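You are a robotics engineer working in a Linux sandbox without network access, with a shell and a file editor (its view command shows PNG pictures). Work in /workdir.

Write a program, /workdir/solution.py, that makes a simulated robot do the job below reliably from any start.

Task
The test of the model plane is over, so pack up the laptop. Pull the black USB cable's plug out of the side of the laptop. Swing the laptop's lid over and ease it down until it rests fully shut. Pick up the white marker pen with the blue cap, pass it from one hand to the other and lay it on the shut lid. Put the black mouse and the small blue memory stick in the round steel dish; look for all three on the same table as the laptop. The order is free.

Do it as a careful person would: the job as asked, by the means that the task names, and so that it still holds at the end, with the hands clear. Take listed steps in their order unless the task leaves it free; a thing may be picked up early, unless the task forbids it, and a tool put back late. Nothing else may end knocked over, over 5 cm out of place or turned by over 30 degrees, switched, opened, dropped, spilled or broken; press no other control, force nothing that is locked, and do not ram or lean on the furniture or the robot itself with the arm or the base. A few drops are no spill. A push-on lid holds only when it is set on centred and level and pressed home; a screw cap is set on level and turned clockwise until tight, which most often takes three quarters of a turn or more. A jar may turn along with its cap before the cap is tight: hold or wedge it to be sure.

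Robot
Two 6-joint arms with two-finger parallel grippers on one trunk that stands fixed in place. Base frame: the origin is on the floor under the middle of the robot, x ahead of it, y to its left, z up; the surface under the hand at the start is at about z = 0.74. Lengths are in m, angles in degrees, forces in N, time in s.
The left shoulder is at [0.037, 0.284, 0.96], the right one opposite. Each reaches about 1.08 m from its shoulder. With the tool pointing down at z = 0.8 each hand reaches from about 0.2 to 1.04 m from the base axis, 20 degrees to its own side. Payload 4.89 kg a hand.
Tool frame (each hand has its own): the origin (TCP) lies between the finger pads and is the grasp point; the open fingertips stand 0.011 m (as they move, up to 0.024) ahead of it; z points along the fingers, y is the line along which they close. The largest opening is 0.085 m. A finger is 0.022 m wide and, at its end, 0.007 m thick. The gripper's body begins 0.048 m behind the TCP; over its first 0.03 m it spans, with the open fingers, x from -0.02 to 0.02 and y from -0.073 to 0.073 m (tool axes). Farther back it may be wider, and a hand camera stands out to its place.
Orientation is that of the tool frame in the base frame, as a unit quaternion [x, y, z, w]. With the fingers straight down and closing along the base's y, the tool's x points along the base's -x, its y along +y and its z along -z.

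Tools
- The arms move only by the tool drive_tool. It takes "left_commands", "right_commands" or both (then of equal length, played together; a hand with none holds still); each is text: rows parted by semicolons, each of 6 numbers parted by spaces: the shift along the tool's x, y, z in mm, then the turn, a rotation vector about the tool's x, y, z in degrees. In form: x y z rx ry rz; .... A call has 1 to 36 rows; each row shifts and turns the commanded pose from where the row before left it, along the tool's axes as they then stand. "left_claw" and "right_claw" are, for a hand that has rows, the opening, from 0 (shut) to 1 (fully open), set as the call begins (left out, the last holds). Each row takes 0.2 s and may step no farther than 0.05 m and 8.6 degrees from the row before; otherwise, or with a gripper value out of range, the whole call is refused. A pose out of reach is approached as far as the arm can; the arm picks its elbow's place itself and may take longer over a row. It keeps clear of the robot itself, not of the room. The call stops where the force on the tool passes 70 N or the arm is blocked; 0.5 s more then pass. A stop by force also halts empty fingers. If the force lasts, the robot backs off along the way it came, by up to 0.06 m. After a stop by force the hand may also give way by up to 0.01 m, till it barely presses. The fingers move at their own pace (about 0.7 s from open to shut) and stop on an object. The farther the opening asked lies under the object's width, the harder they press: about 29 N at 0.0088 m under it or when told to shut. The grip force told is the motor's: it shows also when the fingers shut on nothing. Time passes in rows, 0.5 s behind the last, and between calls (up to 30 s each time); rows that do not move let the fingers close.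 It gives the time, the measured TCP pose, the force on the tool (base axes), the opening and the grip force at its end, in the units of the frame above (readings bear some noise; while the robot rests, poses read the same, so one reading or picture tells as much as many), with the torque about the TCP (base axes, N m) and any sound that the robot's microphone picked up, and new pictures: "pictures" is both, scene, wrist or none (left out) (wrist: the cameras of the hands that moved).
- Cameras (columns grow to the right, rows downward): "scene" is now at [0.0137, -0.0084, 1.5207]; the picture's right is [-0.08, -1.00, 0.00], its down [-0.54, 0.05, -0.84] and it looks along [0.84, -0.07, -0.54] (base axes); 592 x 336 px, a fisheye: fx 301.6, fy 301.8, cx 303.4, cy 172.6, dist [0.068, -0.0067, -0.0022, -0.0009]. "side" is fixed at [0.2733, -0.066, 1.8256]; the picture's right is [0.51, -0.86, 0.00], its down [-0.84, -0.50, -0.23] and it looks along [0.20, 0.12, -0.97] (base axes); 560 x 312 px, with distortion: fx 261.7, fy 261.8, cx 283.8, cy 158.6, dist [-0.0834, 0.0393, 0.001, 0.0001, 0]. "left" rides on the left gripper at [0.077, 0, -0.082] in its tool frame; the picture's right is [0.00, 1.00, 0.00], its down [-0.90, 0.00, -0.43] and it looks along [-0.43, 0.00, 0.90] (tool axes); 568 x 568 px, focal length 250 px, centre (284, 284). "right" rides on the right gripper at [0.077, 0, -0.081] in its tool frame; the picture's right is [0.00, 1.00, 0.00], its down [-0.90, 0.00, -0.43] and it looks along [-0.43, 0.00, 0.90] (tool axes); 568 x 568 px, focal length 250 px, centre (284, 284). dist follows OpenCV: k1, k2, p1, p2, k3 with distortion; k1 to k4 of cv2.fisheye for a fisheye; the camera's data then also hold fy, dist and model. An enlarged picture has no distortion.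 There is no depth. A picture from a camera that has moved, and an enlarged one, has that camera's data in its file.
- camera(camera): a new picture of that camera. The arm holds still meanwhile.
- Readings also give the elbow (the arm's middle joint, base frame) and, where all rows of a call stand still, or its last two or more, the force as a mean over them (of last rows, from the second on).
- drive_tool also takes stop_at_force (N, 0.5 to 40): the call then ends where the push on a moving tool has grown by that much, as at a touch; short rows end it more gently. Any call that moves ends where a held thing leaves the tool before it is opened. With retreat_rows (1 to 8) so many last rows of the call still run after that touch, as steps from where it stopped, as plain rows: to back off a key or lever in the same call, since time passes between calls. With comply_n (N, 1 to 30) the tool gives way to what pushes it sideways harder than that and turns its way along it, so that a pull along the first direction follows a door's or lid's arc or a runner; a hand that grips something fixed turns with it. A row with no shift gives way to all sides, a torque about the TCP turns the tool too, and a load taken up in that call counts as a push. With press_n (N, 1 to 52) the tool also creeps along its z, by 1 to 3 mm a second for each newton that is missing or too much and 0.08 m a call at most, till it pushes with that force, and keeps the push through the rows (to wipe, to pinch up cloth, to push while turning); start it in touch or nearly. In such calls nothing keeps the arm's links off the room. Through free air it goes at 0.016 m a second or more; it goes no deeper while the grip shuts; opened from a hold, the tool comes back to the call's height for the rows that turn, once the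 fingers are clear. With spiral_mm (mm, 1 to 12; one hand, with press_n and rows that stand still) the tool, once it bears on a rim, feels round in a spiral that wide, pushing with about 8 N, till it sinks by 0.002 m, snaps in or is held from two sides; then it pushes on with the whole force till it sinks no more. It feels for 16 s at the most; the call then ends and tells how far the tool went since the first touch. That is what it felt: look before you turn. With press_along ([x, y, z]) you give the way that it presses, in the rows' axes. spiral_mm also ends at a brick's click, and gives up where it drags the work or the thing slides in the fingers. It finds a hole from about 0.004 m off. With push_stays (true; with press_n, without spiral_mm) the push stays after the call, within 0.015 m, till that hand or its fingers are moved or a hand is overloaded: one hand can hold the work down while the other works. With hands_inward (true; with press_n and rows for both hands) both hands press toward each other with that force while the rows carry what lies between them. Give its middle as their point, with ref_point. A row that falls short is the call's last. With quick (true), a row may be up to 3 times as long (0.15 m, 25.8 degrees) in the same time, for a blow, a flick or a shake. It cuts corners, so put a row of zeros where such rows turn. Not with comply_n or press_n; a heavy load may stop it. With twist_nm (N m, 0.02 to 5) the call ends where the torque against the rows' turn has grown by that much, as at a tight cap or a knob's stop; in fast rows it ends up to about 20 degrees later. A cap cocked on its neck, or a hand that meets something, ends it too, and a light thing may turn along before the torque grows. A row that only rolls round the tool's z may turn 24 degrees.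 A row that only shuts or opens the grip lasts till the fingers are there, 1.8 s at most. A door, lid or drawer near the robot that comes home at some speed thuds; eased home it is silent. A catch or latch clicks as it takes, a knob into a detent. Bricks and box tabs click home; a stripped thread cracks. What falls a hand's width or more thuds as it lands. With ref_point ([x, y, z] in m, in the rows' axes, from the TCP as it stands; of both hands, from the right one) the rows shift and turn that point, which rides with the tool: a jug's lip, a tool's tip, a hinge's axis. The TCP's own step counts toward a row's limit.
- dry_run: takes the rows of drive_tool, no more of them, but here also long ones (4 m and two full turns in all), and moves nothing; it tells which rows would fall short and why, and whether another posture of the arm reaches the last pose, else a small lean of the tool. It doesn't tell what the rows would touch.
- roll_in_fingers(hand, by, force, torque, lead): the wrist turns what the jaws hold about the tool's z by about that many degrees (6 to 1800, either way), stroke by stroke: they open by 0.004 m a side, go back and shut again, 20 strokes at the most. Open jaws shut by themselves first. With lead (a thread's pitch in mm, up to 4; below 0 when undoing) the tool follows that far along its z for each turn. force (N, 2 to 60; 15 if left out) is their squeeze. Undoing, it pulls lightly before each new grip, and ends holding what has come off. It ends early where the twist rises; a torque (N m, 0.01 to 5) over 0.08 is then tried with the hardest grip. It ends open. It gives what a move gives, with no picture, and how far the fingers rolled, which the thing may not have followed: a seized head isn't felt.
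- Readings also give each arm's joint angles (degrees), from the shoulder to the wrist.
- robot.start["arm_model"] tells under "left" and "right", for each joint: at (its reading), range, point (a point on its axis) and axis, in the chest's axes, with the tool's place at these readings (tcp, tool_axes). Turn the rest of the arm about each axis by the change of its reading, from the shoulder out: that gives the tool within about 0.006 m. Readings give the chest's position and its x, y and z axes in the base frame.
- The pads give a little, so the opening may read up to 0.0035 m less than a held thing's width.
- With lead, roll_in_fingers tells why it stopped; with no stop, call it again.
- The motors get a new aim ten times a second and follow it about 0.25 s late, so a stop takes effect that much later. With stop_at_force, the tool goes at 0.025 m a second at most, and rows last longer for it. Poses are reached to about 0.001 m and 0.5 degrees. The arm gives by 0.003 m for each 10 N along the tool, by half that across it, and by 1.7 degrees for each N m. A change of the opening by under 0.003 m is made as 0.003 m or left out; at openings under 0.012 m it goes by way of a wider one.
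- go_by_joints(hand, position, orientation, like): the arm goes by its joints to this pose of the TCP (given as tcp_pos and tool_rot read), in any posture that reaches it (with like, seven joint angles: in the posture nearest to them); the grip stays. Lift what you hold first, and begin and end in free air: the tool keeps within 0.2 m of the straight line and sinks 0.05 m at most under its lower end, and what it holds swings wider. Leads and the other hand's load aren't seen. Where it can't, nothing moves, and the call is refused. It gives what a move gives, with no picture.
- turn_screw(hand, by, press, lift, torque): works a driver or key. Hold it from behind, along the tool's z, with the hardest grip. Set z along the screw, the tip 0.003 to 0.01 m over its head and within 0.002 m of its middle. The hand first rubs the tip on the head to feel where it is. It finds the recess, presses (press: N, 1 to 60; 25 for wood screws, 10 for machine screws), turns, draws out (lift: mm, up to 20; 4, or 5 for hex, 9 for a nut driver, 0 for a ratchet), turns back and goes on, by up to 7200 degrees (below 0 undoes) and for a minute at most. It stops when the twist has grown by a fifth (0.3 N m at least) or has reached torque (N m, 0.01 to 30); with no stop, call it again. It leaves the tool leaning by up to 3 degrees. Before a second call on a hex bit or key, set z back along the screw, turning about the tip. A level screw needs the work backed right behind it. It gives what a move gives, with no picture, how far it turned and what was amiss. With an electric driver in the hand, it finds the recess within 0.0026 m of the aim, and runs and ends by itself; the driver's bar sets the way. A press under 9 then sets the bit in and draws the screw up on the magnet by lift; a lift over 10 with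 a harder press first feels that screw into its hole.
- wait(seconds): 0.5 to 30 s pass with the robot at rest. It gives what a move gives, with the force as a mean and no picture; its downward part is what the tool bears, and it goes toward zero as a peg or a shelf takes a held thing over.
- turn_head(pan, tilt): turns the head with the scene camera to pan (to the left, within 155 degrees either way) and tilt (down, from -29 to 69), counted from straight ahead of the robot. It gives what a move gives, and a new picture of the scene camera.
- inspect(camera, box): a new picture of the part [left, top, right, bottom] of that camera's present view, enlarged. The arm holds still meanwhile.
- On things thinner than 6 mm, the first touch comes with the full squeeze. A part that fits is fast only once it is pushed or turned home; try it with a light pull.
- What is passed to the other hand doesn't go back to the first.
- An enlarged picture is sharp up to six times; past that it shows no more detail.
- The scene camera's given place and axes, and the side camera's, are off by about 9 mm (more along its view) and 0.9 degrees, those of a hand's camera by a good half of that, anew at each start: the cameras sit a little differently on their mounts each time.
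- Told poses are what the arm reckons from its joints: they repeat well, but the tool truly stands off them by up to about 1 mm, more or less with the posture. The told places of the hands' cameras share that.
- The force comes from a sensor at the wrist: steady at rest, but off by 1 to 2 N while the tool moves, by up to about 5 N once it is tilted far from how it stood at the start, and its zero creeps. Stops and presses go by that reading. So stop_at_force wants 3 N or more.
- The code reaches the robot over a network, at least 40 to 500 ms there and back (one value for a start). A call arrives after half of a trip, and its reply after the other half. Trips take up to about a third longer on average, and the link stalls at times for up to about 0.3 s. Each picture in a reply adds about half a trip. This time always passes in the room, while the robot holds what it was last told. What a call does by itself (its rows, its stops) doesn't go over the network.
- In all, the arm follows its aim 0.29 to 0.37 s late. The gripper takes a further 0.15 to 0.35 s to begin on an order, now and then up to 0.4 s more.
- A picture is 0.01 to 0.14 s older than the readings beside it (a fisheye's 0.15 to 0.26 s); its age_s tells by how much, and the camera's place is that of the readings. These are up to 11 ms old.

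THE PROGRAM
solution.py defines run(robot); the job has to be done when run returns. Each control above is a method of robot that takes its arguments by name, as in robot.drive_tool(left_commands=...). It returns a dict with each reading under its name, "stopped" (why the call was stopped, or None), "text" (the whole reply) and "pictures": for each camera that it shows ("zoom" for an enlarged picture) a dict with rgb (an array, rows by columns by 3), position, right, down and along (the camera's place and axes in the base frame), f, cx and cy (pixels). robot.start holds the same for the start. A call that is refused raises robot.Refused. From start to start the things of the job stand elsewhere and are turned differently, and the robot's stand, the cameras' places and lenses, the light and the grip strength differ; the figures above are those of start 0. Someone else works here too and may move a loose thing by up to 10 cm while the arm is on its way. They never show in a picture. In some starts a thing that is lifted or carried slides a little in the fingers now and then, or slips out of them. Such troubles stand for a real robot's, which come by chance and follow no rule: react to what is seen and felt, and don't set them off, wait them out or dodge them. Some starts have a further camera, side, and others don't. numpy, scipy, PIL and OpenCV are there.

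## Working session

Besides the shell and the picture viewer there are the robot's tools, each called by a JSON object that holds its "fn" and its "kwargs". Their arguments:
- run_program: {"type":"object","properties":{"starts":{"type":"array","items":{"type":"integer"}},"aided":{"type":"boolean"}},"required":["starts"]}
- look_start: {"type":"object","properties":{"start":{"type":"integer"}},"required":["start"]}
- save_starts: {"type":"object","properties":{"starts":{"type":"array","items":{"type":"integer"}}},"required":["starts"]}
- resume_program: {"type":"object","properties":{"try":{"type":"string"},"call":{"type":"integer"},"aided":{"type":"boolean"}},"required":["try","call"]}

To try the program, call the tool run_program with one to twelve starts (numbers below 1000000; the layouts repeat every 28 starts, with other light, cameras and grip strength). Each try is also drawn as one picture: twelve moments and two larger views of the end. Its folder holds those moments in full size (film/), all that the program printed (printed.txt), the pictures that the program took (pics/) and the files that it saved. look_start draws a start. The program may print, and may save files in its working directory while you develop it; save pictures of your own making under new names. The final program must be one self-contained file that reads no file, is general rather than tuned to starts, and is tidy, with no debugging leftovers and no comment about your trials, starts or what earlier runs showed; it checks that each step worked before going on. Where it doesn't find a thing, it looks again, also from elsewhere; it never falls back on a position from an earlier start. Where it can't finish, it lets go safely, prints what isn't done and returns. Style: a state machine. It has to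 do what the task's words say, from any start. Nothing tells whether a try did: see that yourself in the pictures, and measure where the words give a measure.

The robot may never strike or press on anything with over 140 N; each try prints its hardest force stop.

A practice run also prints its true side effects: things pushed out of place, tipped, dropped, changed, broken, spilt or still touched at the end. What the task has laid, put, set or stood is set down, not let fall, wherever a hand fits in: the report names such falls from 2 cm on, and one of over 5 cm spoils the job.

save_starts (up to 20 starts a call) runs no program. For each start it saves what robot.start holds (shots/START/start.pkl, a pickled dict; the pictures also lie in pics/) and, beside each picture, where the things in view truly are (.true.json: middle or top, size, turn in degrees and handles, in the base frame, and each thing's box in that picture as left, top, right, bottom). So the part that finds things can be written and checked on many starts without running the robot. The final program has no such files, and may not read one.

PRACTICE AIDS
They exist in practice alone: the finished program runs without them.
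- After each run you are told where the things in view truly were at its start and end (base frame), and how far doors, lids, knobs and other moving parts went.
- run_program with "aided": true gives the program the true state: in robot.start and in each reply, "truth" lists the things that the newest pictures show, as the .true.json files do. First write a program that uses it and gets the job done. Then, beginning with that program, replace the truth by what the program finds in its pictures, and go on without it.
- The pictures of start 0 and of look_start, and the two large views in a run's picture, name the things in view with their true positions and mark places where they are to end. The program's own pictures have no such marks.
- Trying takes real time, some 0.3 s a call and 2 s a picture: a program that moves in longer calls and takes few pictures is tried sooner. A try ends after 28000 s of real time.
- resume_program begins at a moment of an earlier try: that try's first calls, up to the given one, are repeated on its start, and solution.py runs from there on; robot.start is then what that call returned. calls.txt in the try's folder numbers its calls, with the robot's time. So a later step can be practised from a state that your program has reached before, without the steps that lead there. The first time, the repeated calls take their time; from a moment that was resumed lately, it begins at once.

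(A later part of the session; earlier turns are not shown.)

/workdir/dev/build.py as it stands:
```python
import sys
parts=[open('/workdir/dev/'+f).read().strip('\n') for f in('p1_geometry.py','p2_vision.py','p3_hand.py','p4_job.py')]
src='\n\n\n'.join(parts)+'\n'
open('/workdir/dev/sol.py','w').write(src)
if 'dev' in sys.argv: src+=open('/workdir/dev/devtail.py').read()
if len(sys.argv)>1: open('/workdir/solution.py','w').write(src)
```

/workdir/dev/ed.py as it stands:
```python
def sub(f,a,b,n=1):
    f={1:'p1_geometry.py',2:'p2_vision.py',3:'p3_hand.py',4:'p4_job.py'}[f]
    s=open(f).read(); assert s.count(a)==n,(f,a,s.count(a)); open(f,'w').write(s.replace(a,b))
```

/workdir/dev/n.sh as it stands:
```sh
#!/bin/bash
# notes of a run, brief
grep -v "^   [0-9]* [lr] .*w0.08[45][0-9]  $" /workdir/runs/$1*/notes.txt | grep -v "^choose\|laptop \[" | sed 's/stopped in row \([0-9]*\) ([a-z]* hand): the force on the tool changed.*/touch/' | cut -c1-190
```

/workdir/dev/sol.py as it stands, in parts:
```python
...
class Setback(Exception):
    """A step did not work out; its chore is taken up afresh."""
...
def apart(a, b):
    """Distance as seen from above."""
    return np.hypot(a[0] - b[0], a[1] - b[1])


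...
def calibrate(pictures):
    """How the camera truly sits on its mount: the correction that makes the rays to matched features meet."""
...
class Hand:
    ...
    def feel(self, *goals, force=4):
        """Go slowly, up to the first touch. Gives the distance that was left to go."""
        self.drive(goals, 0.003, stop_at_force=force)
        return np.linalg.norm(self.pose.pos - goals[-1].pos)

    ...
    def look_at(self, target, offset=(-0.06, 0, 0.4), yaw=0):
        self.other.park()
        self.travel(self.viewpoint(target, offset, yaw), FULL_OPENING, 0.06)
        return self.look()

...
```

```bash
cd /workdir/dev && python3 - <<'E'
from ed import sub
sub(3, '''        """A ring of pictures round the target. The first such ring calibrates the camera."""
''', '''        """A ring of pictures round the target. The first ring, and a picture from higher up, calibrate the camera."""
        overview = self.look_at(target, (0, 0, 0.47)) if self.mount is None else None
''')
sub(3, '''        if self.mount is None:
            self.mount = calibrate(pictures)
''', '''        if overview:
            self.mount = calibrate([overview] + pictures)
''')
sub(4, '''        self.hands[thing], self.last_seen[thing] = self.hand, best.pos
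''', '''        if apart(best.pos, self.last_seen.get(thing, best.pos)) > 0.01:
            self.failed_grips[thing].clear()
        self.hands[thing], self.last_seen[thing] = self.hand, best.pos
''')
sub(4, '''        if now.score < 0.7 * seen.score or apart(now.pos, seen.pos) > 0.007 or abs(now.yaw - seen.yaw) > 8:
            raise Setback(f"the {thing.name} no longer lies where it was")
        lead_in = self.lead_in(now @ flip, grip)
        if hand.feel(*lead_in) < 0.005:
''', '''        unmoved = now.score > 0.6 * seen.score and apart(now.pos, seen.pos) < 0.007 and abs(now.yaw - seen.yaw) < 8
        lead_in = self.lead_in(now @ flip, grip)
        if unmoved and hand.feel(*lead_in) < 0.005:
''')
sub(4, '''        raise Setback(f"the fingers did not get hold of the {thing.name}")
''', '''        raise Setback(f"the {thing.name} " + ("was not caught by the fingers" if unmoved else "is not where it was"))
''')
E
python3 build.py dev && awk 'length>120' sol.py | wc -l; sed -n '/def grasp/,/def pull/p' p4_job.py
```

```text
0
    def grasp(self):
        thing, hand, seen = self.chore, self.hand, self.seen
        flips = [Pose(rot=turn(UP, yaw)) for yaw in ((0,) if thing is PLUG else (0, 180))]
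        ways = [(flip, grip.seen_from(flip)) for flip in flips for grip in thing.grips]
        flip, grip = min(ways, key=lambda way: self.grip_cost(seen @ way[0], way[1]))
        hand.travel(self.lead_in(seen @ flip, grip)[0].shifted(0.04 * UP), grip.opening)

        now = thing.shape.refine([hand.look()], np.append(seen.pos, seen.yaw))
        unmoved = now.score > 0.6 * seen.score and apart(now.pos, seen.pos) < 0.007 and abs(now.yaw - seen.yaw) < 8
        lead_in = self.lead_in(now @ flip, grip)
        if unmoved and hand.feel(*lead_in) < 0.005:
            hand.set_opening(0)
            if hand.holds(thing):
                hand.load = Load(grip, lead_in[-1])
                self.handled.add(thing)
                return State.PULL if thing is PLUG else State.LIFT
        self.failed_grips[thing].append(grip)
        raise Setback(f"the {thing.name} " + ("was not caught by the fingers" if unmoved else "is not where it was"))

    def pull(self):
```

{"fn": "run_program", "kwargs": {"starts": [177,185,187,161,162,163,167]}}

```text
start 177: the program ran to its end; ended at 469 s after 242 calls; force stops 0; side effects: none; picture: runs/013_start177/film.png
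truly, at the start (base frame, m): large data plug middle [0.613, -0.067, 0.748], turned 0.0 degrees; laptop lid middle [0.687, 0.103, 0.859], turned to 108.0 degrees (shut 0.0, open 130.0); marker pen middle [0.533, 0.31, 0.749], turned 178.0 degrees; laptop middle [0.545, 0.103, 0.747], turned 90.0 degrees; wireless mouse middle [0.486, -0.191, 0.758], turned 69.0 degrees; dish top [1.022, -0.052, 0.754], turned -87.0 degrees; usb stick middle [0.45, -0.29, 0.744], turned 90.0 degrees; steel parts dish middle [1.022, -0.052, 0.761], turned -87.0 degrees; right mouse button middle [0.504, -0.172, 0.764], slid to -0.0 (shut 0.0, open 0.001); mouse wheel middle [0.496, -0.166, 0.761], turned to -0.0 degrees (shut 0.0, open 360.0); left mouse button middle [0.485, -0.165, 0.764], slid to -0.0 (shut 0.0, open 0.001); servo power cable middle [0.571, -0.172, 0.746]; small data plug middle [0.662, -0.229, 0.754], turned -159.0 degrees; usb data cable middle [0.595, -0.166, 0.746]; cross servo horn middle [0.62, -0.208, 0.742], turned 112.0 degrees; white jumper wire middle [0.597, -0.15, 0.741]
truly, at the end (base frame, m): large data plug middle [0.615, -0.095, 0.746], turned -5.0 degrees; laptop lid middle [0.545, 0.104, 0.76], turned to -0.0 degrees (shut 0.0, open 130.0); marker pen middle [0.545, 0.094, 0.77], turned -175.0 degrees; laptop middle [0.545, 0.104, 0.747], turned 90.0 degrees; wireless mouse middle [1.009, -0.043, 0.772], turned 37.0 degrees; dish top [1.022, -0.052, 0.754], turned -87.0 degrees; usb stick middle [1.041, -0.084, 0.758], turned 37.0 degrees; steel parts dish middle [1.022, -0.052, 0.761], turned -87.0 degrees; hot glue gun plug middle [0.472, 0.65, 0.818], turned 90.0 degrees; soldering station plug middle [0.472, 0.4, 0.818], turned 90.0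 degrees; hot glue gun cord middle [0.544, 0.634, 0.748]; short flat screwdriver middle [0.462, -0.441, 0.747], turned 98.0 degrees; long cross-head screwdriver middle [0.449, -0.433, 0.748], turned 98.0 degrees; short cross-head screwdriver middle [0.472, -0.435, 0.747], turned 98.0 degrees; narrow flat screwdriver middle [0.482, -0.426, 0.748], turned 98.0 degrees; wide flat screwdriver middle [0.494, -0.424, 0.748], turned 98.0 degrees
truly, parts that move: laptop lid turns from 0 (shut) to 130 (open) degrees: 108 at the start, -0 to 108 on the way, -0 at the end; right mouse button slides from 0 (shut) to 1 (open) mm: -0 at the start, -0 to -0 on the way, -0 at the end; mouse wheel turns from 0 (shut) to 360 (open) degrees: -0 at the start, -0 to -0 on the way, -0 at the end; left mouse button slides from 0 (shut) to 1 (open) mm: -0 at the start, -0 to -0 on the way, -0 at the end; left aileron turns from 0 (shut) to 30 (open) degrees: -0 at the start, -0 to -0 on the way, -0 at the end; screwdriver case lid turns from 0 (shut) to 180 (open) degrees: 180 at the start, 180 to 180 on the way, 180 at the end; seven key slides from 0 (shut) to 1 (open) mm: -0 at the start, -0 to -0 on the way, -0 at the end; eight key slides from 0 (shut) to 1 (open) mm: -0 at the start, -0 to -0 on the way, -0 at the end
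LIFT: the mouse slipped out of the right hand
The laptop is packed up.

start 185: the program ran to its end; ended at 407 s after 207 calls; force stops 0; side effects: none; picture: runs/013_start185/film.png
truly, at the start (base frame, m): large data plug middle [0.663, -0.067, 0.748], turned 0.0 degrees; laptop lid middle [0.737, 0.103, 0.859], turned to 108.0 degrees (shut 0.0, open 130.0); marker pen middle [0.57, 0.3, 0.749], turned -180.0 degrees; laptop middle [0.595, 0.103, 0.747], turned 90.0 degrees; wireless mouse middle [0.536, -0.191, 0.758], turned 69.0 degrees; dish top [1.025, -0.052, 0.754], turned -179.0 degrees; usb stick middle [0.5, -0.29, 0.744], turned 90.0 degrees; steel parts dish middle [1.025, -0.052, 0.761], turned -179.0 degrees; left mouse button middle [0.535, -0.165, 0.764], slid to -0.0 (shut 0.0, open 0.001); right mouse button middle [0.554, -0.172, 0.764], slid to -0.0 (shut 0.0, open 0.001); soldering station plug middle [0.522, 0.4, 0.818], turned 90.0 degrees; servo power cable middle [0.621, -0.172, 0.746]; usb data cable middle [0.645, -0.166, 0.746]; white jumper wire middle [0.647, -0.15, 0.741]; blue jumper wire middle [0.647, -0.142, 0.741]; cross servo horn middle [0.67, -0.208, 0.742], turned 112.0 degrees
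truly, at the end (base frame, m): large data plug middle [0.665, -0.095, 0.746], turned -6.0 degrees; laptop lid middle [0.595, 0.103, 0.76], turned to -0.0 degrees (shut 0.0, open 130.0); marker pen middle [0.598, 0.096, 0.77], turned -178.0 degrees; laptop middle [0.595, 0.103, 0.747], turned 90.0 degrees; wireless mouse middle [1.008, -0.041, 0.772], turned 38.0 degrees; dish top [1.024, -0.051, 0.754], turned -178.0 degrees; usb stick middle [1.041, -0.084, 0.758], turned 37.0 degrees; steel parts dish middle [1.024, -0.051, 0.761], turned -178.0 degrees; hot glue gun plug middle [0.522, 0.65, 0.818], turned 90.0 degrees; soldering station plug middle [0.522, 0.4, 0.818], turned 90.0 degrees; long cross-head screwdriver middle [0.499, -0.433, 0.748], turned 98.0 degrees; short flat screwdriver middle [0.512, -0.441, 0.747], turned 98.0 degrees; short cross-head screwdriver middle [0.522, -0.435, 0.747], turned 98.0 degrees; hot glue gun cord middle [0.594, 0.634, 0.748]; narrow flat screwdriver middle [0.532, -0.426, 0.748], turned 98.0 degrees; wide flat screwdriver middle [0.544, -0.424, 0.748], turned 98.0 degrees
truly, parts that move: laptop lid turns from 0 (shut) to 130 (open) degrees: 108 at the start, -0 to 108 on the way, -0 at the end; left mouse button slides from 0 (shut) to 1 (open) mm: -0 at the start, -0 to -0 on the way, -0 at the end; right mouse button slides from 0 (shut) to 1 (open) mm: -0 at the start, -0 to -0 on the way, -0 at the end; ctrl key slides from 0 (shut) to 1 (open) mm: -0 at the start, -0 to -0 on the way, -0 at the end; fn key slides from 0 (shut) to 1 (open) mm: -0 at the start, -0 to -0 on the way, -0 at the end; menu key slides from 0 (shut) to 1 (open) mm: -0 at the start, -0 to -0 on the way, -0 at the end; alt key slides from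 0 (shut) to 1 (open) mm: -0 at the start, -0 to -0 on the way, -0 at the end; shift key slides from 0 (shut) to 1 (open) mm: -0 at the start, -0 to -0 on the way, -0 at the end
The laptop is packed up.

start 187: the program ran to its end; ended at 401 s after 211 calls; force stops 0; side effects: none; picture: runs/013_start187/film.png
truly, at the start (base frame, m): large data plug middle [0.533, -0.081, 0.748], turned -9.0 degrees; laptop lid middle [0.632, 0.076, 0.859], turned to 108.1 degrees (shut 0.0, open 130.0); marker pen middle [0.52, 0.3, 0.749], turned -180.0 degrees; laptop middle [0.492, 0.098, 0.747], turned 81.0 degrees; wireless mouse middle [0.486, -0.191, 0.758], turned 69.0 degrees; dish top [0.96, -0.065, 0.754], turned 90.0 degrees; usb stick middle [0.45, -0.29, 0.744], turned 90.0 degrees; steel parts dish middle [0.96, -0.065, 0.761], turned 90.0 degrees; right mouse button middle [0.504, -0.172, 0.764], slid to -0.0 (shut 0.0, open 0.001); left mouse button middle [0.485, -0.165, 0.764], slid to -0.0 (shut 0.0, open 0.001); soldering station plug middle [0.472, 0.4, 0.818], turned 90.0 degrees; servo power cable middle [0.571, -0.172, 0.747]; usb data cable middle [0.575, -0.178, 0.746]; shift key middle [0.522, 0.216, 0.756], slid to -0.0 (shut 0.0, open 0.001); fn key middle [0.5, 0.209, 0.756], slid to -0.0 (shut 0.0, open 0.001); caps key middle [0.541, 0.218, 0.756], slid to -0.0 (shut 0.0, open 0.001)
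truly, at the end (base frame, m): large data plug middle [0.527, -0.11, 0.745], turned -9.0 degrees; laptop lid middle [0.492, 0.098, 0.76], turned to -0.0 degrees (shut 0.0, open 130.0); marker pen middle [0.49, 0.088, 0.77], turned 170.0 degrees; laptop middle [0.492, 0.098, 0.747], turned 81.0 degrees; wireless mouse middle [0.947, -0.054, 0.772], turned 38.0 degrees; dish top [0.96, -0.065, 0.754], turned 90.0 degrees; usb stick middle [0.981, -0.096, 0.758], turned 38.0 degrees; steel parts dish middle [0.96, -0.065, 0.761], turned 90.0 degrees; soldering station plug middle [0.472, 0.4, 0.818], turned 90.0 degrees; hot glue gun cord middle [0.544, 0.634, 0.748]; short flat screwdriver middle [0.462, -0.441, 0.747], turned 98.0 degrees; long cross-head screwdriver middle [0.449, -0.433, 0.748], turned 98.0 degrees; short cross-head screwdriver middle [0.472, -0.435, 0.747], turned 98.0 degrees; narrow flat screwdriver middle [0.482, -0.426, 0.748], turned 98.0 degrees; wide flat screwdriver middle [0.494, -0.424, 0.748], turned 98.0 degrees; left aileron middle [0.557, -0.415, 0.768], turned to -0.0 degrees (shut 0.0, open 30.0)
truly, parts that move: laptop lid turns from 0 (shut) to 130 (open) degrees: 108.1 at the start, -0 to 108.1 on the way, -0 at the end; right mouse button slides from 0 (shut) to 1 (open) mm: -0 at the start, -0 to -0 on the way, -0 at the end; left mouse button slides from 0 (shut) to 1 (open) mm: -0 at the start, -0 to -0 on the way, -0 at the end; shift key slides from 0 (shut) to 1 (open) mm: -0 at the start, -0 to -0 on the way, -0 at the end; fn key slides from 0 (shut) to 1 (open) mm: -0 at the start, -0 to -0 on the way, -0 at the end; caps key slides from 0 (shut) to 1 (open) mm: -0 at the start, -0 to -0 on the way, -0 at the end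; left aileron turns from 0 (shut) to 30 (open) degrees: -0 at the start, -0 to -0 on the way, -0 at the end; screwdriver case lid turns from 0 (shut) to 180 (open) degrees: 180 at the start, 180 to 180 on the way, 180 at the end
The laptop is packed up.

start 161: the program ran to its end; ended at 464 s after 210 calls; force stops 0; side effects: none; picture: runs/013_start161/film.png
truly, at the start (base frame, m): large data plug middle [0.572, -0.027, 0.749], turned -7.0 degrees; laptop lid middle [0.665, 0.134, 0.859], turned to 108.1 degrees (shut 0.0, open 130.0); marker pen middle [0.47, 0.35, 0.749], turned -180.0 degrees; laptop middle [0.524, 0.15, 0.747], turned 83.0 degrees; wireless mouse middle [0.436, -0.141, 0.758], turned 69.0 degrees; dish top [0.946, -0.009, 0.754], turned -74.0 degrees; usb stick middle [0.4, -0.24, 0.744], turned 90.0 degrees; steel parts dish middle [0.946, -0.009, 0.761], turned -74.0 degrees; soldering station plug middle [0.422, 0.45, 0.818], turned 90.0 degrees; ctrl key middle [0.529, 0.282, 0.756], slid to -0.0 (shut 0.0, open 0.001); fn key middle [0.527, 0.262, 0.756], slid to -0.0 (shut 0.0, open 0.001); menu key middle [0.525, 0.243, 0.756], slid to -0.0 (shut 0.0, open 0.001); shift key middle [0.549, 0.269, 0.756], slid to -0.0 (shut 0.0, open 0.001); alt key middle [0.523, 0.224, 0.756], slid to -0.0 (shut 0.0, open 0.001); letter z key middle [0.545, 0.239, 0.756], slid to -0.0 (shut 0.0, open 0.001); caps key middle [0.568, 0.272, 0.756], slid to -0.0 (shut 0.0, open 0.001)
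truly, at the end (base frame, m): large data plug middle [0.571, -0.055, 0.746], turned -11.0 degrees; laptop lid middle [0.524, 0.15, 0.76], turned to -0.0 degrees (shut 0.0, open 130.0); marker pen middle [0.529, 0.15, 0.772], turned -7.0 degrees; laptop middle [0.524, 0.15, 0.747], turned 83.0 degrees; wireless mouse middle [0.931, -0.002, 0.772], turned 40.0 degrees; dish top [0.946, -0.009, 0.754], turned -74.0 degrees; usb stick middle [0.968, -0.039, 0.758], turned -140.0 degrees; steel parts dish middle [0.946, -0.009, 0.761], turned -74.0 degrees; hot glue gun plug middle [0.422, 0.7, 0.818], turned 90.0 degrees; soldering station plug middle [0.422, 0.45, 0.818], turned 90.0 degrees; soldering station middle [0.585, 0.45, 0.786], turned 90.0 degrees; soldering iron middle [0.615, 0.57, 0.785], turned -180.0 degrees; hot glue gun cord middle [0.494, 0.684, 0.748]; soldering station cord middle [0.469, 0.445, 0.752]; soldering iron stand middle [0.59, 0.57, 0.77], turned 90.0 degrees; rudder middle [0.715, -0.491, 0.834], turned to 0.0 degrees (shut 0.0, open 30.0)
truly, parts that move: laptop lid turns from 0 (shut) to 130 (open) degrees: 108.1 at the start, -0 to 108.1 on the way, -0 at the end; ctrl key slides from 0 (shut) to 1 (open) mm: -0 at the start, -0 to -0 on the way, -0 at the end; fn key slides from 0 (shut) to 1 (open) mm: -0 at the start, -0 to -0 on the way, -0 at the end; menu key slides from 0 (shut) to 1 (open) mm: -0 at the start, -0 to -0 on the way, -0 at the end; shift key slides from 0 (shut) to 1 (open) mm: -0 at the start, -0 to -0 on the way, -0 at the end; alt key slides from 0 (shut) to 1 (open) mm: -0 at the start, -0 to -0 on the way, -0 at the end; letter z key slides from 0 (shut) to 1 (open) mm: -0 at the start, -0 to -0 on the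 way, -0 at the end; caps key slides from 0 (shut) to 1 (open) mm: -0 at the start, -0 to -0 on the way, -0 at the end
The laptop is packed up.

start 162: the program ran to its end; ended at 409 s after 212 calls; force stops 0; side effects: none; picture: runs/013_start162/film.png
truly, at the start (base frame, m): large data plug middle [0.468, -0.078, 0.748], turned 1.0 degrees; laptop lid middle [0.538, 0.094, 0.859], turned to 108.1 degrees (shut 0.0, open 130.0); marker pen middle [0.42, 0.3, 0.749], turned -180.0 degrees; laptop middle [0.396, 0.091, 0.747], turned 91.0 degrees; wireless mouse middle [0.386, -0.191, 0.758], turned 69.0 degrees; dish top [0.917, -0.051, 0.754], turned 10.0 degrees; usb stick middle [0.35, -0.29, 0.744], turned 90.0 degrees; steel parts dish middle [0.917, -0.051, 0.761], turned 10.0 degrees; small data plug middle [0.562, -0.229, 0.754], turned -159.0 degrees; soldering station plug middle [0.372, 0.4, 0.818], turned 90.0 degrees; cross servo horn middle [0.52, -0.208, 0.742], turned 112.0 degrees; cross servo horn middle [0.549, -0.182, 0.742], turned 130.0 degrees; soldering station middle [0.535, 0.4, 0.786], turned 90.0 degrees; model plane middle [0.609, -0.397, 0.807], turned 111.0 degrees; power bank middle [0.634, -0.143, 0.748], turned 87.0 degrees; right aileron middle [0.734, -0.312, 0.765], turned to -0.0 degrees (shut 0.0, open 30.0)
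truly, at the end (base frame, m): large data plug middle [0.466, -0.101, 0.745], turned 0.0 degrees; laptop lid middle [0.396, 0.091, 0.76], turned to -0.0 degrees (shut 0.0, open 130.0); marker pen middle [0.388, 0.098, 0.77], turned -177.0 degrees; laptop middle [0.396, 0.091, 0.747], turned 91.0 degrees; wireless mouse middle [0.902, -0.04, 0.772], turned -141.0 degrees; dish top [0.917, -0.051, 0.754], turned 10.0 degrees; usb stick middle [0.936, -0.085, 0.758], turned -140.0 degrees; steel parts dish middle [0.917, -0.051, 0.761], turned 10.0 degrees; hot glue gun plug middle [0.372, 0.65, 0.818], turned 90.0 degrees; soldering station plug middle [0.372, 0.4, 0.818], turned 90.0 degrees; rudder middle [0.665, -0.541, 0.834], turned to 0.0 degrees (shut 0.0, open 30.0); soldering iron middle [0.565, 0.52, 0.785], turned -180.0 degrees; hot glue gun cord middle [0.444, 0.634, 0.748]; left elevator middle [0.583, -0.571, 0.76], turned to -0.0 degrees (shut 0.0, open 30.0); soldering iron stand middle [0.54, 0.52, 0.77], turned 90.0 degrees; soldering station middle [0.535, 0.4, 0.786], turned 90.0 degrees
truly, parts that move: laptop lid turns from 0 (shut) to 130 (open) degrees: 108.1 at the start, -0 to 108.1 on the way, -0 at the end; right aileron turns from 0 (shut) to 30 (open) degrees: -0 at the start, -0 to -0 on the way, -0 at the end; rudder turns from 0 (shut) to 30 (open) degrees: 0 at the start, 0 to 0 on the way, 0 at the end; left elevator turns from 0 (shut) to 30 (open) degrees: -0 at the start, -0 to -0 on the way, -0 at the end; esc key slides from 0 (shut) to 1 (open) mm: -0 at the start, -0 to -0 on the way, -0 at the end; left aileron turns from 0 (shut) to 30 (open) degrees: -0 at the start, -0 to -0 on the way, -0 at the end; one key slides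 from 0 (shut) to 1 (open) mm: -0 at the start, -0 to -0 on the way, -0 at the end; tab key slides from 0 (shut) to 1 (open) mm: -0 at the start, -0 to -0 on the way, -0 at the end
The laptop is packed up.

start 163: the program ran to its end; ended at 484 s after 219 calls; force stops 0; side effects: none; picture: runs/013_start163/film.png
truly, at the start (base frame, m): large data plug middle [0.611, -0.063, 0.748], turned 10.0 degrees; laptop lid middle [0.654, 0.117, 0.859], turned to 108.1 degrees (shut 0.0, open 130.0); marker pen middle [0.477, 0.308, 0.749], turned 169.0 degrees; laptop middle [0.514, 0.093, 0.747], turned 100.0 degrees; wireless mouse middle [0.486, -0.191, 0.758], turned 69.0 degrees; dish top [0.96, -0.065, 0.754], turned 90.0 degrees; usb stick middle [0.45, -0.29, 0.744], turned 90.0 degrees; steel parts dish middle [0.96, -0.065, 0.761], turned 90.0 degrees; right mouse button middle [0.504, -0.172, 0.764], slid to -0.0 (shut 0.0, open 0.001); left mouse button middle [0.485, -0.165, 0.764], slid to -0.0 (shut 0.0, open 0.001); servo power cable middle [0.571, -0.172, 0.746]; usb data cable middle [0.597, -0.164, 0.746]; white jumper wire middle [0.597, -0.15, 0.741]; blue jumper wire middle [0.597, -0.142, 0.741]; right arrow key middle [0.526, -0.038, 0.756], slid to -0.0 (shut 0.0, open 0.001); cross servo horn middle [0.62, -0.208, 0.742], turned 112.0 degrees
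truly, at the end (base frame, m): large data plug middle [0.617, -0.09, 0.746], turned 4.0 degrees; laptop lid middle [0.514, 0.093, 0.76], turned to -0.0 degrees (shut 0.0, open 130.0); marker pen middle [0.518, 0.092, 0.772], turned 9.0 degrees; laptop middle [0.514, 0.093, 0.747], turned 100.0 degrees; wireless mouse middle [0.946, -0.057, 0.772], turned 37.0 degrees; dish top [0.96, -0.065, 0.754], turned 90.0 degrees; usb stick middle [0.981, -0.097, 0.758], turned 37.0 degrees; steel parts dish middle [0.96, -0.065, 0.761], turned 90.0 degrees; soldering station plug middle [0.472, 0.4, 0.818], turned 90.0 degrees; hot glue gun cord middle [0.544, 0.634, 0.748]; short flat screwdriver middle [0.462, -0.441, 0.747], turned 98.0 degrees; long cross-head screwdriver middle [0.449, -0.433, 0.748], turned 98.0 degrees; short cross-head screwdriver middle [0.472, -0.435, 0.747], turned 98.0 degrees; narrow flat screwdriver middle [0.482, -0.426, 0.748], turned 98.0 degrees; wide flat screwdriver middle [0.494, -0.424, 0.748], turned 98.0 degrees; left aileron middle [0.557, -0.415, 0.768], turned to -0.0 degrees (shut 0.0, open 30.0)
truly, parts that move: laptop lid turns from 0 (shut) to 130 (open) degrees: 108.1 at the start, -0 to 108.1 on the way, -0 at the end; right mouse button slides from 0 (shut) to 1 (open) mm: -0 at the start, -0 to -0 on the way, -0 at the end; left mouse button slides from 0 (shut) to 1 (open) mm: -0 at the start, -0 to -0 on the way, -0 at the end; right arrow key slides from 0 (shut) to 1 (open) mm: -0 at the start, -0 to -0 on the way, -0 at the end; left aileron turns from 0 (shut) to 30 (open) degrees: -0 at the start, -0 to -0 on the way, -0 at the end; screwdriver case lid turns from 0 (shut) to 180 (open) degrees: 180 at the start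, 180 to 180 on the way, 180 at the end; multimeter dial turns from -60 (shut) to 60 (open) degrees: -60 at the start, -60 to -60 on the way, -60 at the end; seven key slides from 0 (shut) to 1 (open) mm: -0 at the start, -0 to -0 on the way, -0 at the end
The laptop is packed up.

start 167: the program ran to its end; ended at 851 s after 436 calls; force stops 0; side effects: none; picture: runs/013_start167/film.png
truly, at the start (base frame, m): large data plug middle [0.613, -0.117, 0.748], turned 0.0 degrees; laptop lid middle [0.687, 0.053, 0.859], turned to 108.0 degrees (shut 0.0, open 130.0); marker pen middle [0.546, 0.253, 0.749], turned -11.0 degrees; laptop middle [0.545, 0.053, 0.747], turned 90.0 degrees; wireless mouse middle [0.486, -0.241, 0.758], turned 69.0 degrees; dish top [1.048, -0.101, 0.754], turned -168.0 degrees; usb stick middle [0.45, -0.34, 0.744], turned 90.0 degrees; steel parts dish middle [1.048, -0.101, 0.761], turned -168.0 degrees; soldering station plug middle [0.472, 0.35, 0.818], turned 90.0 degrees; soldering station middle [0.635, 0.35, 0.786], turned 90.0 degrees; esc key middle [0.613, 0.187, 0.756], slid to -0.0 (shut 0.0, open 0.001); tab key middle [0.594, 0.183, 0.756], slid to -0.0 (shut 0.0, open 0.001); caps key middle [0.575, 0.18, 0.756], slid to -0.0 (shut 0.0, open 0.001); one key middle [0.613, 0.168, 0.756], slid to -0.0 (shut 0.0, open 0.001); shift key middle [0.556, 0.175, 0.756], slid to -0.0 (shut 0.0, open 0.001); letter q key middle [0.594, 0.159, 0.756], slid to -0.0 (shut 0.0, open 0.001)
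truly, at the end (base frame, m): large data plug middle [0.615, -0.145, 0.746], turned -5.0 degrees; laptop lid middle [0.545, 0.053, 0.76], turned to -0.0 degrees (shut 0.0, open 130.0); marker pen middle [0.542, 0.053, 0.772], turned 0.0 degrees; laptop middle [0.545, 0.053, 0.747], turned 90.0 degrees; wireless mouse middle [1.037, -0.091, 0.778], turned -145.0 degrees; dish top [1.048, -0.101, 0.754], turned -168.0 degrees; usb stick middle [1.026, -0.074, 0.758], turned 35.0 degrees; steel parts dish middle [1.048, -0.101, 0.761], turned -168.0 degrees; short flat screwdriver middle [0.462, -0.491, 0.747], turned 98.0 degrees; soldering station plug middle [0.472, 0.35, 0.818], turned 90.0 degrees; long cross-head screwdriver middle [0.449, -0.483, 0.748], turned 98.0 degrees; short cross-head screwdriver middle [0.472, -0.485, 0.747], turned 98.0 degrees; hot glue gun cord middle [0.544, 0.584, 0.748]; narrow flat screwdriver middle [0.482, -0.476, 0.748], turned 98.0 degrees; wide flat screwdriver middle [0.494, -0.474, 0.748], turned 98.0 degrees; left aileron middle [0.557, -0.465, 0.768], turned to -0.0 degrees (shut 0.0, open 30.0)
truly, parts that move: laptop lid turns from 0 (shut) to 130 (open) degrees: 108 at the start, -0 to 108 on the way, -0 at the end; esc key slides from 0 (shut) to 1 (open) mm: -0 at the start, -0 to -0 on the way, -0 at the end; tab key slides from 0 (shut) to 1 (open) mm: -0 at the start, -0 to -0 on the way, -0 at the end; caps key slides from 0 (shut) to 1 (open) mm: -0 at the start, -0 to -0 on the way, -0 at the end; one key slides from 0 (shut) to 1 (open) mm: -0 at the start, -0 to -0 on the way, -0 at the end; shift key slides from 0 (shut) to 1 (open) mm: -0 at the start, -0 to -0 on the way, -0 at the end; letter q key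 slides from 0 (shut) to 1 (open) mm: -0 at the start, -0 to -0 on the way, -0 at the end; left aileron turns from 0 (shut) to 30 (open) degrees: -0 at the start, -0 to -0 on the way, -0 at the end
LIFT: the mouse slipped out of the right hand
SEARCH: the memory stick is nowhere to be seen
SEARCH: the memory stick is nowhere to be seen
SEARCH: the memory stick is nowhere to be seen
SEARCH: the memory stick is nowhere to be seen
SEARCH: the memory stick is nowhere to be seen
SEARCH: the memory stick is nowhere to be seen
Not done: put the memory stick in the dish.
```

```bash
cd /workdir/dev && ./n.sh 013_start167 | sed -n '/seen memory/,/seen plug/p' | head -90; echo; ./n.sh 013_start177 | sed -n '/seen mouse/,/seen plug/p' | head -30
```

```text
  seen memory stick [ 0.4493 -0.3414  0.74  ] 90 s0.92
survey call 15
  seen memory stick [ 0.4506 -0.3401  0.74  ] 90 s0.90
scout_dish call 35
grasp call 57
   58 r t101 p[0.4494, -0.3472, 0.8283] F[-0.8, 0.3, 0.4] w0.0317  
   60 r t106 p[0.4504, -0.3469, 0.7683] F[-0.7, 0.5, 0.2] w0.0317 G 
   61 r t107 p[0.4504, -0.3469, 0.7683] F[-0.7, 0.4, 0.5] w0.0180  
  grip (np.float64(-0.0), -35, 0, 0.032, 0.0)
lift call 61
   62 r t108 p[0.45, -0.3467, 0.78] F[-0.3, 0.3, -0.6] w0.0180  
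   63 r t112 p[0.5437, -0.0262, 0.8155] F[-0.7, 0.1, 0.2] w0.0180  
stow call 63
   64 r t118 p[1.0565, -0.1387, 0.8311] F[0.4, 0.4, -1.7] w0.0180  
   66 r t120 p[1.0204, -0.0793, 0.8303] F[0.2, 0.1, -2.1] w0.0180  
   67 r t124 p[1.0206, -0.079, 0.7829] F[0.0, 0.2, -0.8] w0.0180 G touch
   68 r t126 p[1.0207, -0.079, 0.7829] F[0.4, 0.2, -1.7] w0.0269  
   69 r t127 p[1.0205, -0.0789, 0.8327] F[0.4, 0.4, -2.3] w0.0269  
verify call 69
   70 r t129 p[1.0209, -0.0791, 0.9589] F[0.4, 0.0, -2.2] w0.0269  
search call 72
  seen mouse [ 0.4873 -0.2388  0.74  ] 68 s0.94
survey call 74
  seen mouse [ 0.4868 -0.239   0.74  ] 68 s0.94
grasp call 92
   93 r t166 p[0.4829, -0.2486, 0.8245] F[-0.5, 0.6, -0.6] w0.0751  
   95 r t171 p[0.4834, -0.2479, 0.7645] F[-0.8, 0.5, -0.5] w0.0751 G 
   96 r t173 p[0.4833, -0.248, 0.7647] F[-0.5, 0.4, -0.3] w0.0571  
  grip (np.float64(0.007), -35, 0, 0.075, 0.0)
lift call 96
   97 r t175 p[0.4829, -0.2481, 0.7766] F[-0.4, 0.6, -1.7] w0.0571  
   98 r t176 p[0.4965, -0.1977, 0.8066] F[-0.4, 0.4, -1.3] w0.0173  stopped in row 5 (right hand): the held thing left the tool; the commanded pose is now the measured one
  SETBACK the mouse slipped out of the right hand
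recover call 98
   99 r t178 p[0.4967, -0.1977, 0.8067] F[-0.6, 0.2, -1.0] w0.0000  
   100 r t179 p[0.4967, -0.1977, 0.8067] F[-0.5, 0.2, -0.9] w0.0101  
   101 r t181 p[0.4902, -0.2115, 0.8547] F[-0.6, 0.4, -1.2] w0.0101  
   102 r t182 p[0.4908, -0.2116, 0.9601] F[-0.4, 0.9, -0.8] w0.0101  
search call 103
  seen mouse [ 0.4837 -0.2453  0.74  ] 51 s0.93
survey call 109
  seen mouse [ 0.4836 -0.2455  0.74  ] 50 s0.94
grasp call 127
   128 r t232 p[0.482, -0.2483, 0.8246] F[-0.8, -0.4, 0.3] w0.0749  
   130 r t238 p[0.4815, -0.2484, 0.7648] F[-1.0, -0.2, 0.6] w0.0749 G 
   131 r t240 p[0.4815, -0.2483, 0.7649] F[-1.1, 0.2, 0.6] w0.0569  
  grip (np.float64(-0.007), -35, 0, 0.075, 0.0)
lift call 131
   132 r t241 p[0.481, -0.2485, 0.7768] F[-1.3, -0.2, -0.9] w0.0569  
   133 r t244 p[0.5413, -0.0211, 0.8064] F[-1.4, -0.2, -1.2] w0.0571  
stow call 133
   134 r t250 p[1.0452, -0.1179, 0.8255] F[0.6, -0.1, -3.9] w0.0569  
   136 r t258 p[1.0405, -0.0973, 0.8258] F[0.3, 0.5, -2.6] w0.0569  
   137 r t262 p[1.0383, -0.0883, 0.8266] F[-0.1, 0.4, -2.9] w0.0559  
   138 r t266 p[1.0381, -0.0883, 0.7834] F[0.0, 0.5, -2.5] w0.0552 G touch
   139 r t267 p[1.038, -0.0883, 0.7838] F[0.1, 0.4, -2.0] w0.0648  
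   140 r t269 p[1.0381, -0.0882, 0.8343] F[0.1, 0.6, -2.2] w0.0648  
verify call 140
   141 r t271 p[1.0286, -0.092, 0.9601] F[0.6, 0.4, -1.8] w0.0648  
search call 143
  seen plug [ 0.6127 -0.1185  0.74  ] 90 s0.93
  seen memory stick [0.546  0.2538 0.74  ] 348 s0.91
recover call 275
search call 276
  SETBACK the memory stick is nowhere to be seen
  seen memory stick [0.546  0.2538 0.74  ] 348 s0.91
recover call 305
search call 306
  SETBACK the memory stick is nowhere to be seen
  seen memory stick [0.546  0.2538 0.74  ] 348 s0.91
recover call 335
search call 336
  SETBACK the memory stick is nowhere to be seen
  seen memory stick [0.546  0.2538 0.74  ] 348 s0.91
recover call 365
search call 366
  SETBACK the memory stick is nowhere to be seen
  seen memory stick [0.546  0.2538 0.74  ] 348 s0.91
recover call 395
search call 396
  SETBACK the memory stick is nowhere to be seen
  seen memory stick [0.546  0.2538 0.74  ] 348 s0.91
recover call 425
review call 426

  seen mouse [ 0.488  -0.1891  0.74  ] 68 s0.95
survey call 73
  seen mouse [ 0.4875 -0.1895  0.74  ] 68 s0.94
grasp call 91
   92 r t166 p[0.4831, -0.1994, 0.8243] F[0.8, 0.9, -0.8] w0.0752  
   94 r t171 p[0.483, -0.1994, 0.766] F[0.7, 0.8, -0.5] w0.0752 G 
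   95 r t173 p[0.483, -0.1995, 0.7659] F[0.7, 0.9, -0.7] w0.0572  
  grip (np.float64(0.007), -35, 0, 0.075, 0.0)
lift call 95
   96 r t174 p[0.4831, -0.1993, 0.7777] F[0.9, 0.8, -2.5] w0.0572  
   97 r t176 p[0.4971, -0.1498, 0.8076] F[1.0, 1.1, -0.8] w0.0000  stopped in row 5 (right hand): the held thing left the tool; the commanded pose is now the measured one
  SETBACK the mouse slipped out of the right hand
recover call 97
   98 r t177 p[0.4969, -0.15, 0.8068] F[0.8, 0.8, -0.9] w0.0000  
   99 r t179 p[0.4968, -0.1499, 0.808] F[0.6, 0.7, -1.3] w0.0100  
   100 r t180 p[0.4916, -0.1639, 0.8554] F[0.7, 1.3, -1.5] w0.0100  
   101 r t182 p[0.4909, -0.1639, 0.9596] F[0.7, 1.0, -1.8] w0.0100  
search call 102
  seen mouse [ 0.4806 -0.1857  0.74  ] 67 s0.95
survey call 108
  seen mouse [ 0.4806 -0.1854  0.74  ] 67 s0.94
grasp call 126
   127 r t229 p[0.4763, -0.1963, 0.824] F[1.0, 1.2, -0.6] w0.0748  
   129 r t234 p[0.4762, -0.1965, 0.7647] F[0.6, 0.8, -0.1] w0.0748 G 
   130 r t236 p[0.4762, -0.1966, 0.7649] F[0.9, 0.9, -0.4] w0.0572  
  grip (np.float64(0.007), -35, 0, 0.075, 0.0)
lift call 130
   131 r t238 p[0.476, -0.1968, 0.7768] F[0.8, 0.7, -2.3] w0.0572  
   132 r t241 p[0.5425, 0.0176, 0.8073] F[0.4, 0.2, -1.7] w0.0572  
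stow call 132
```

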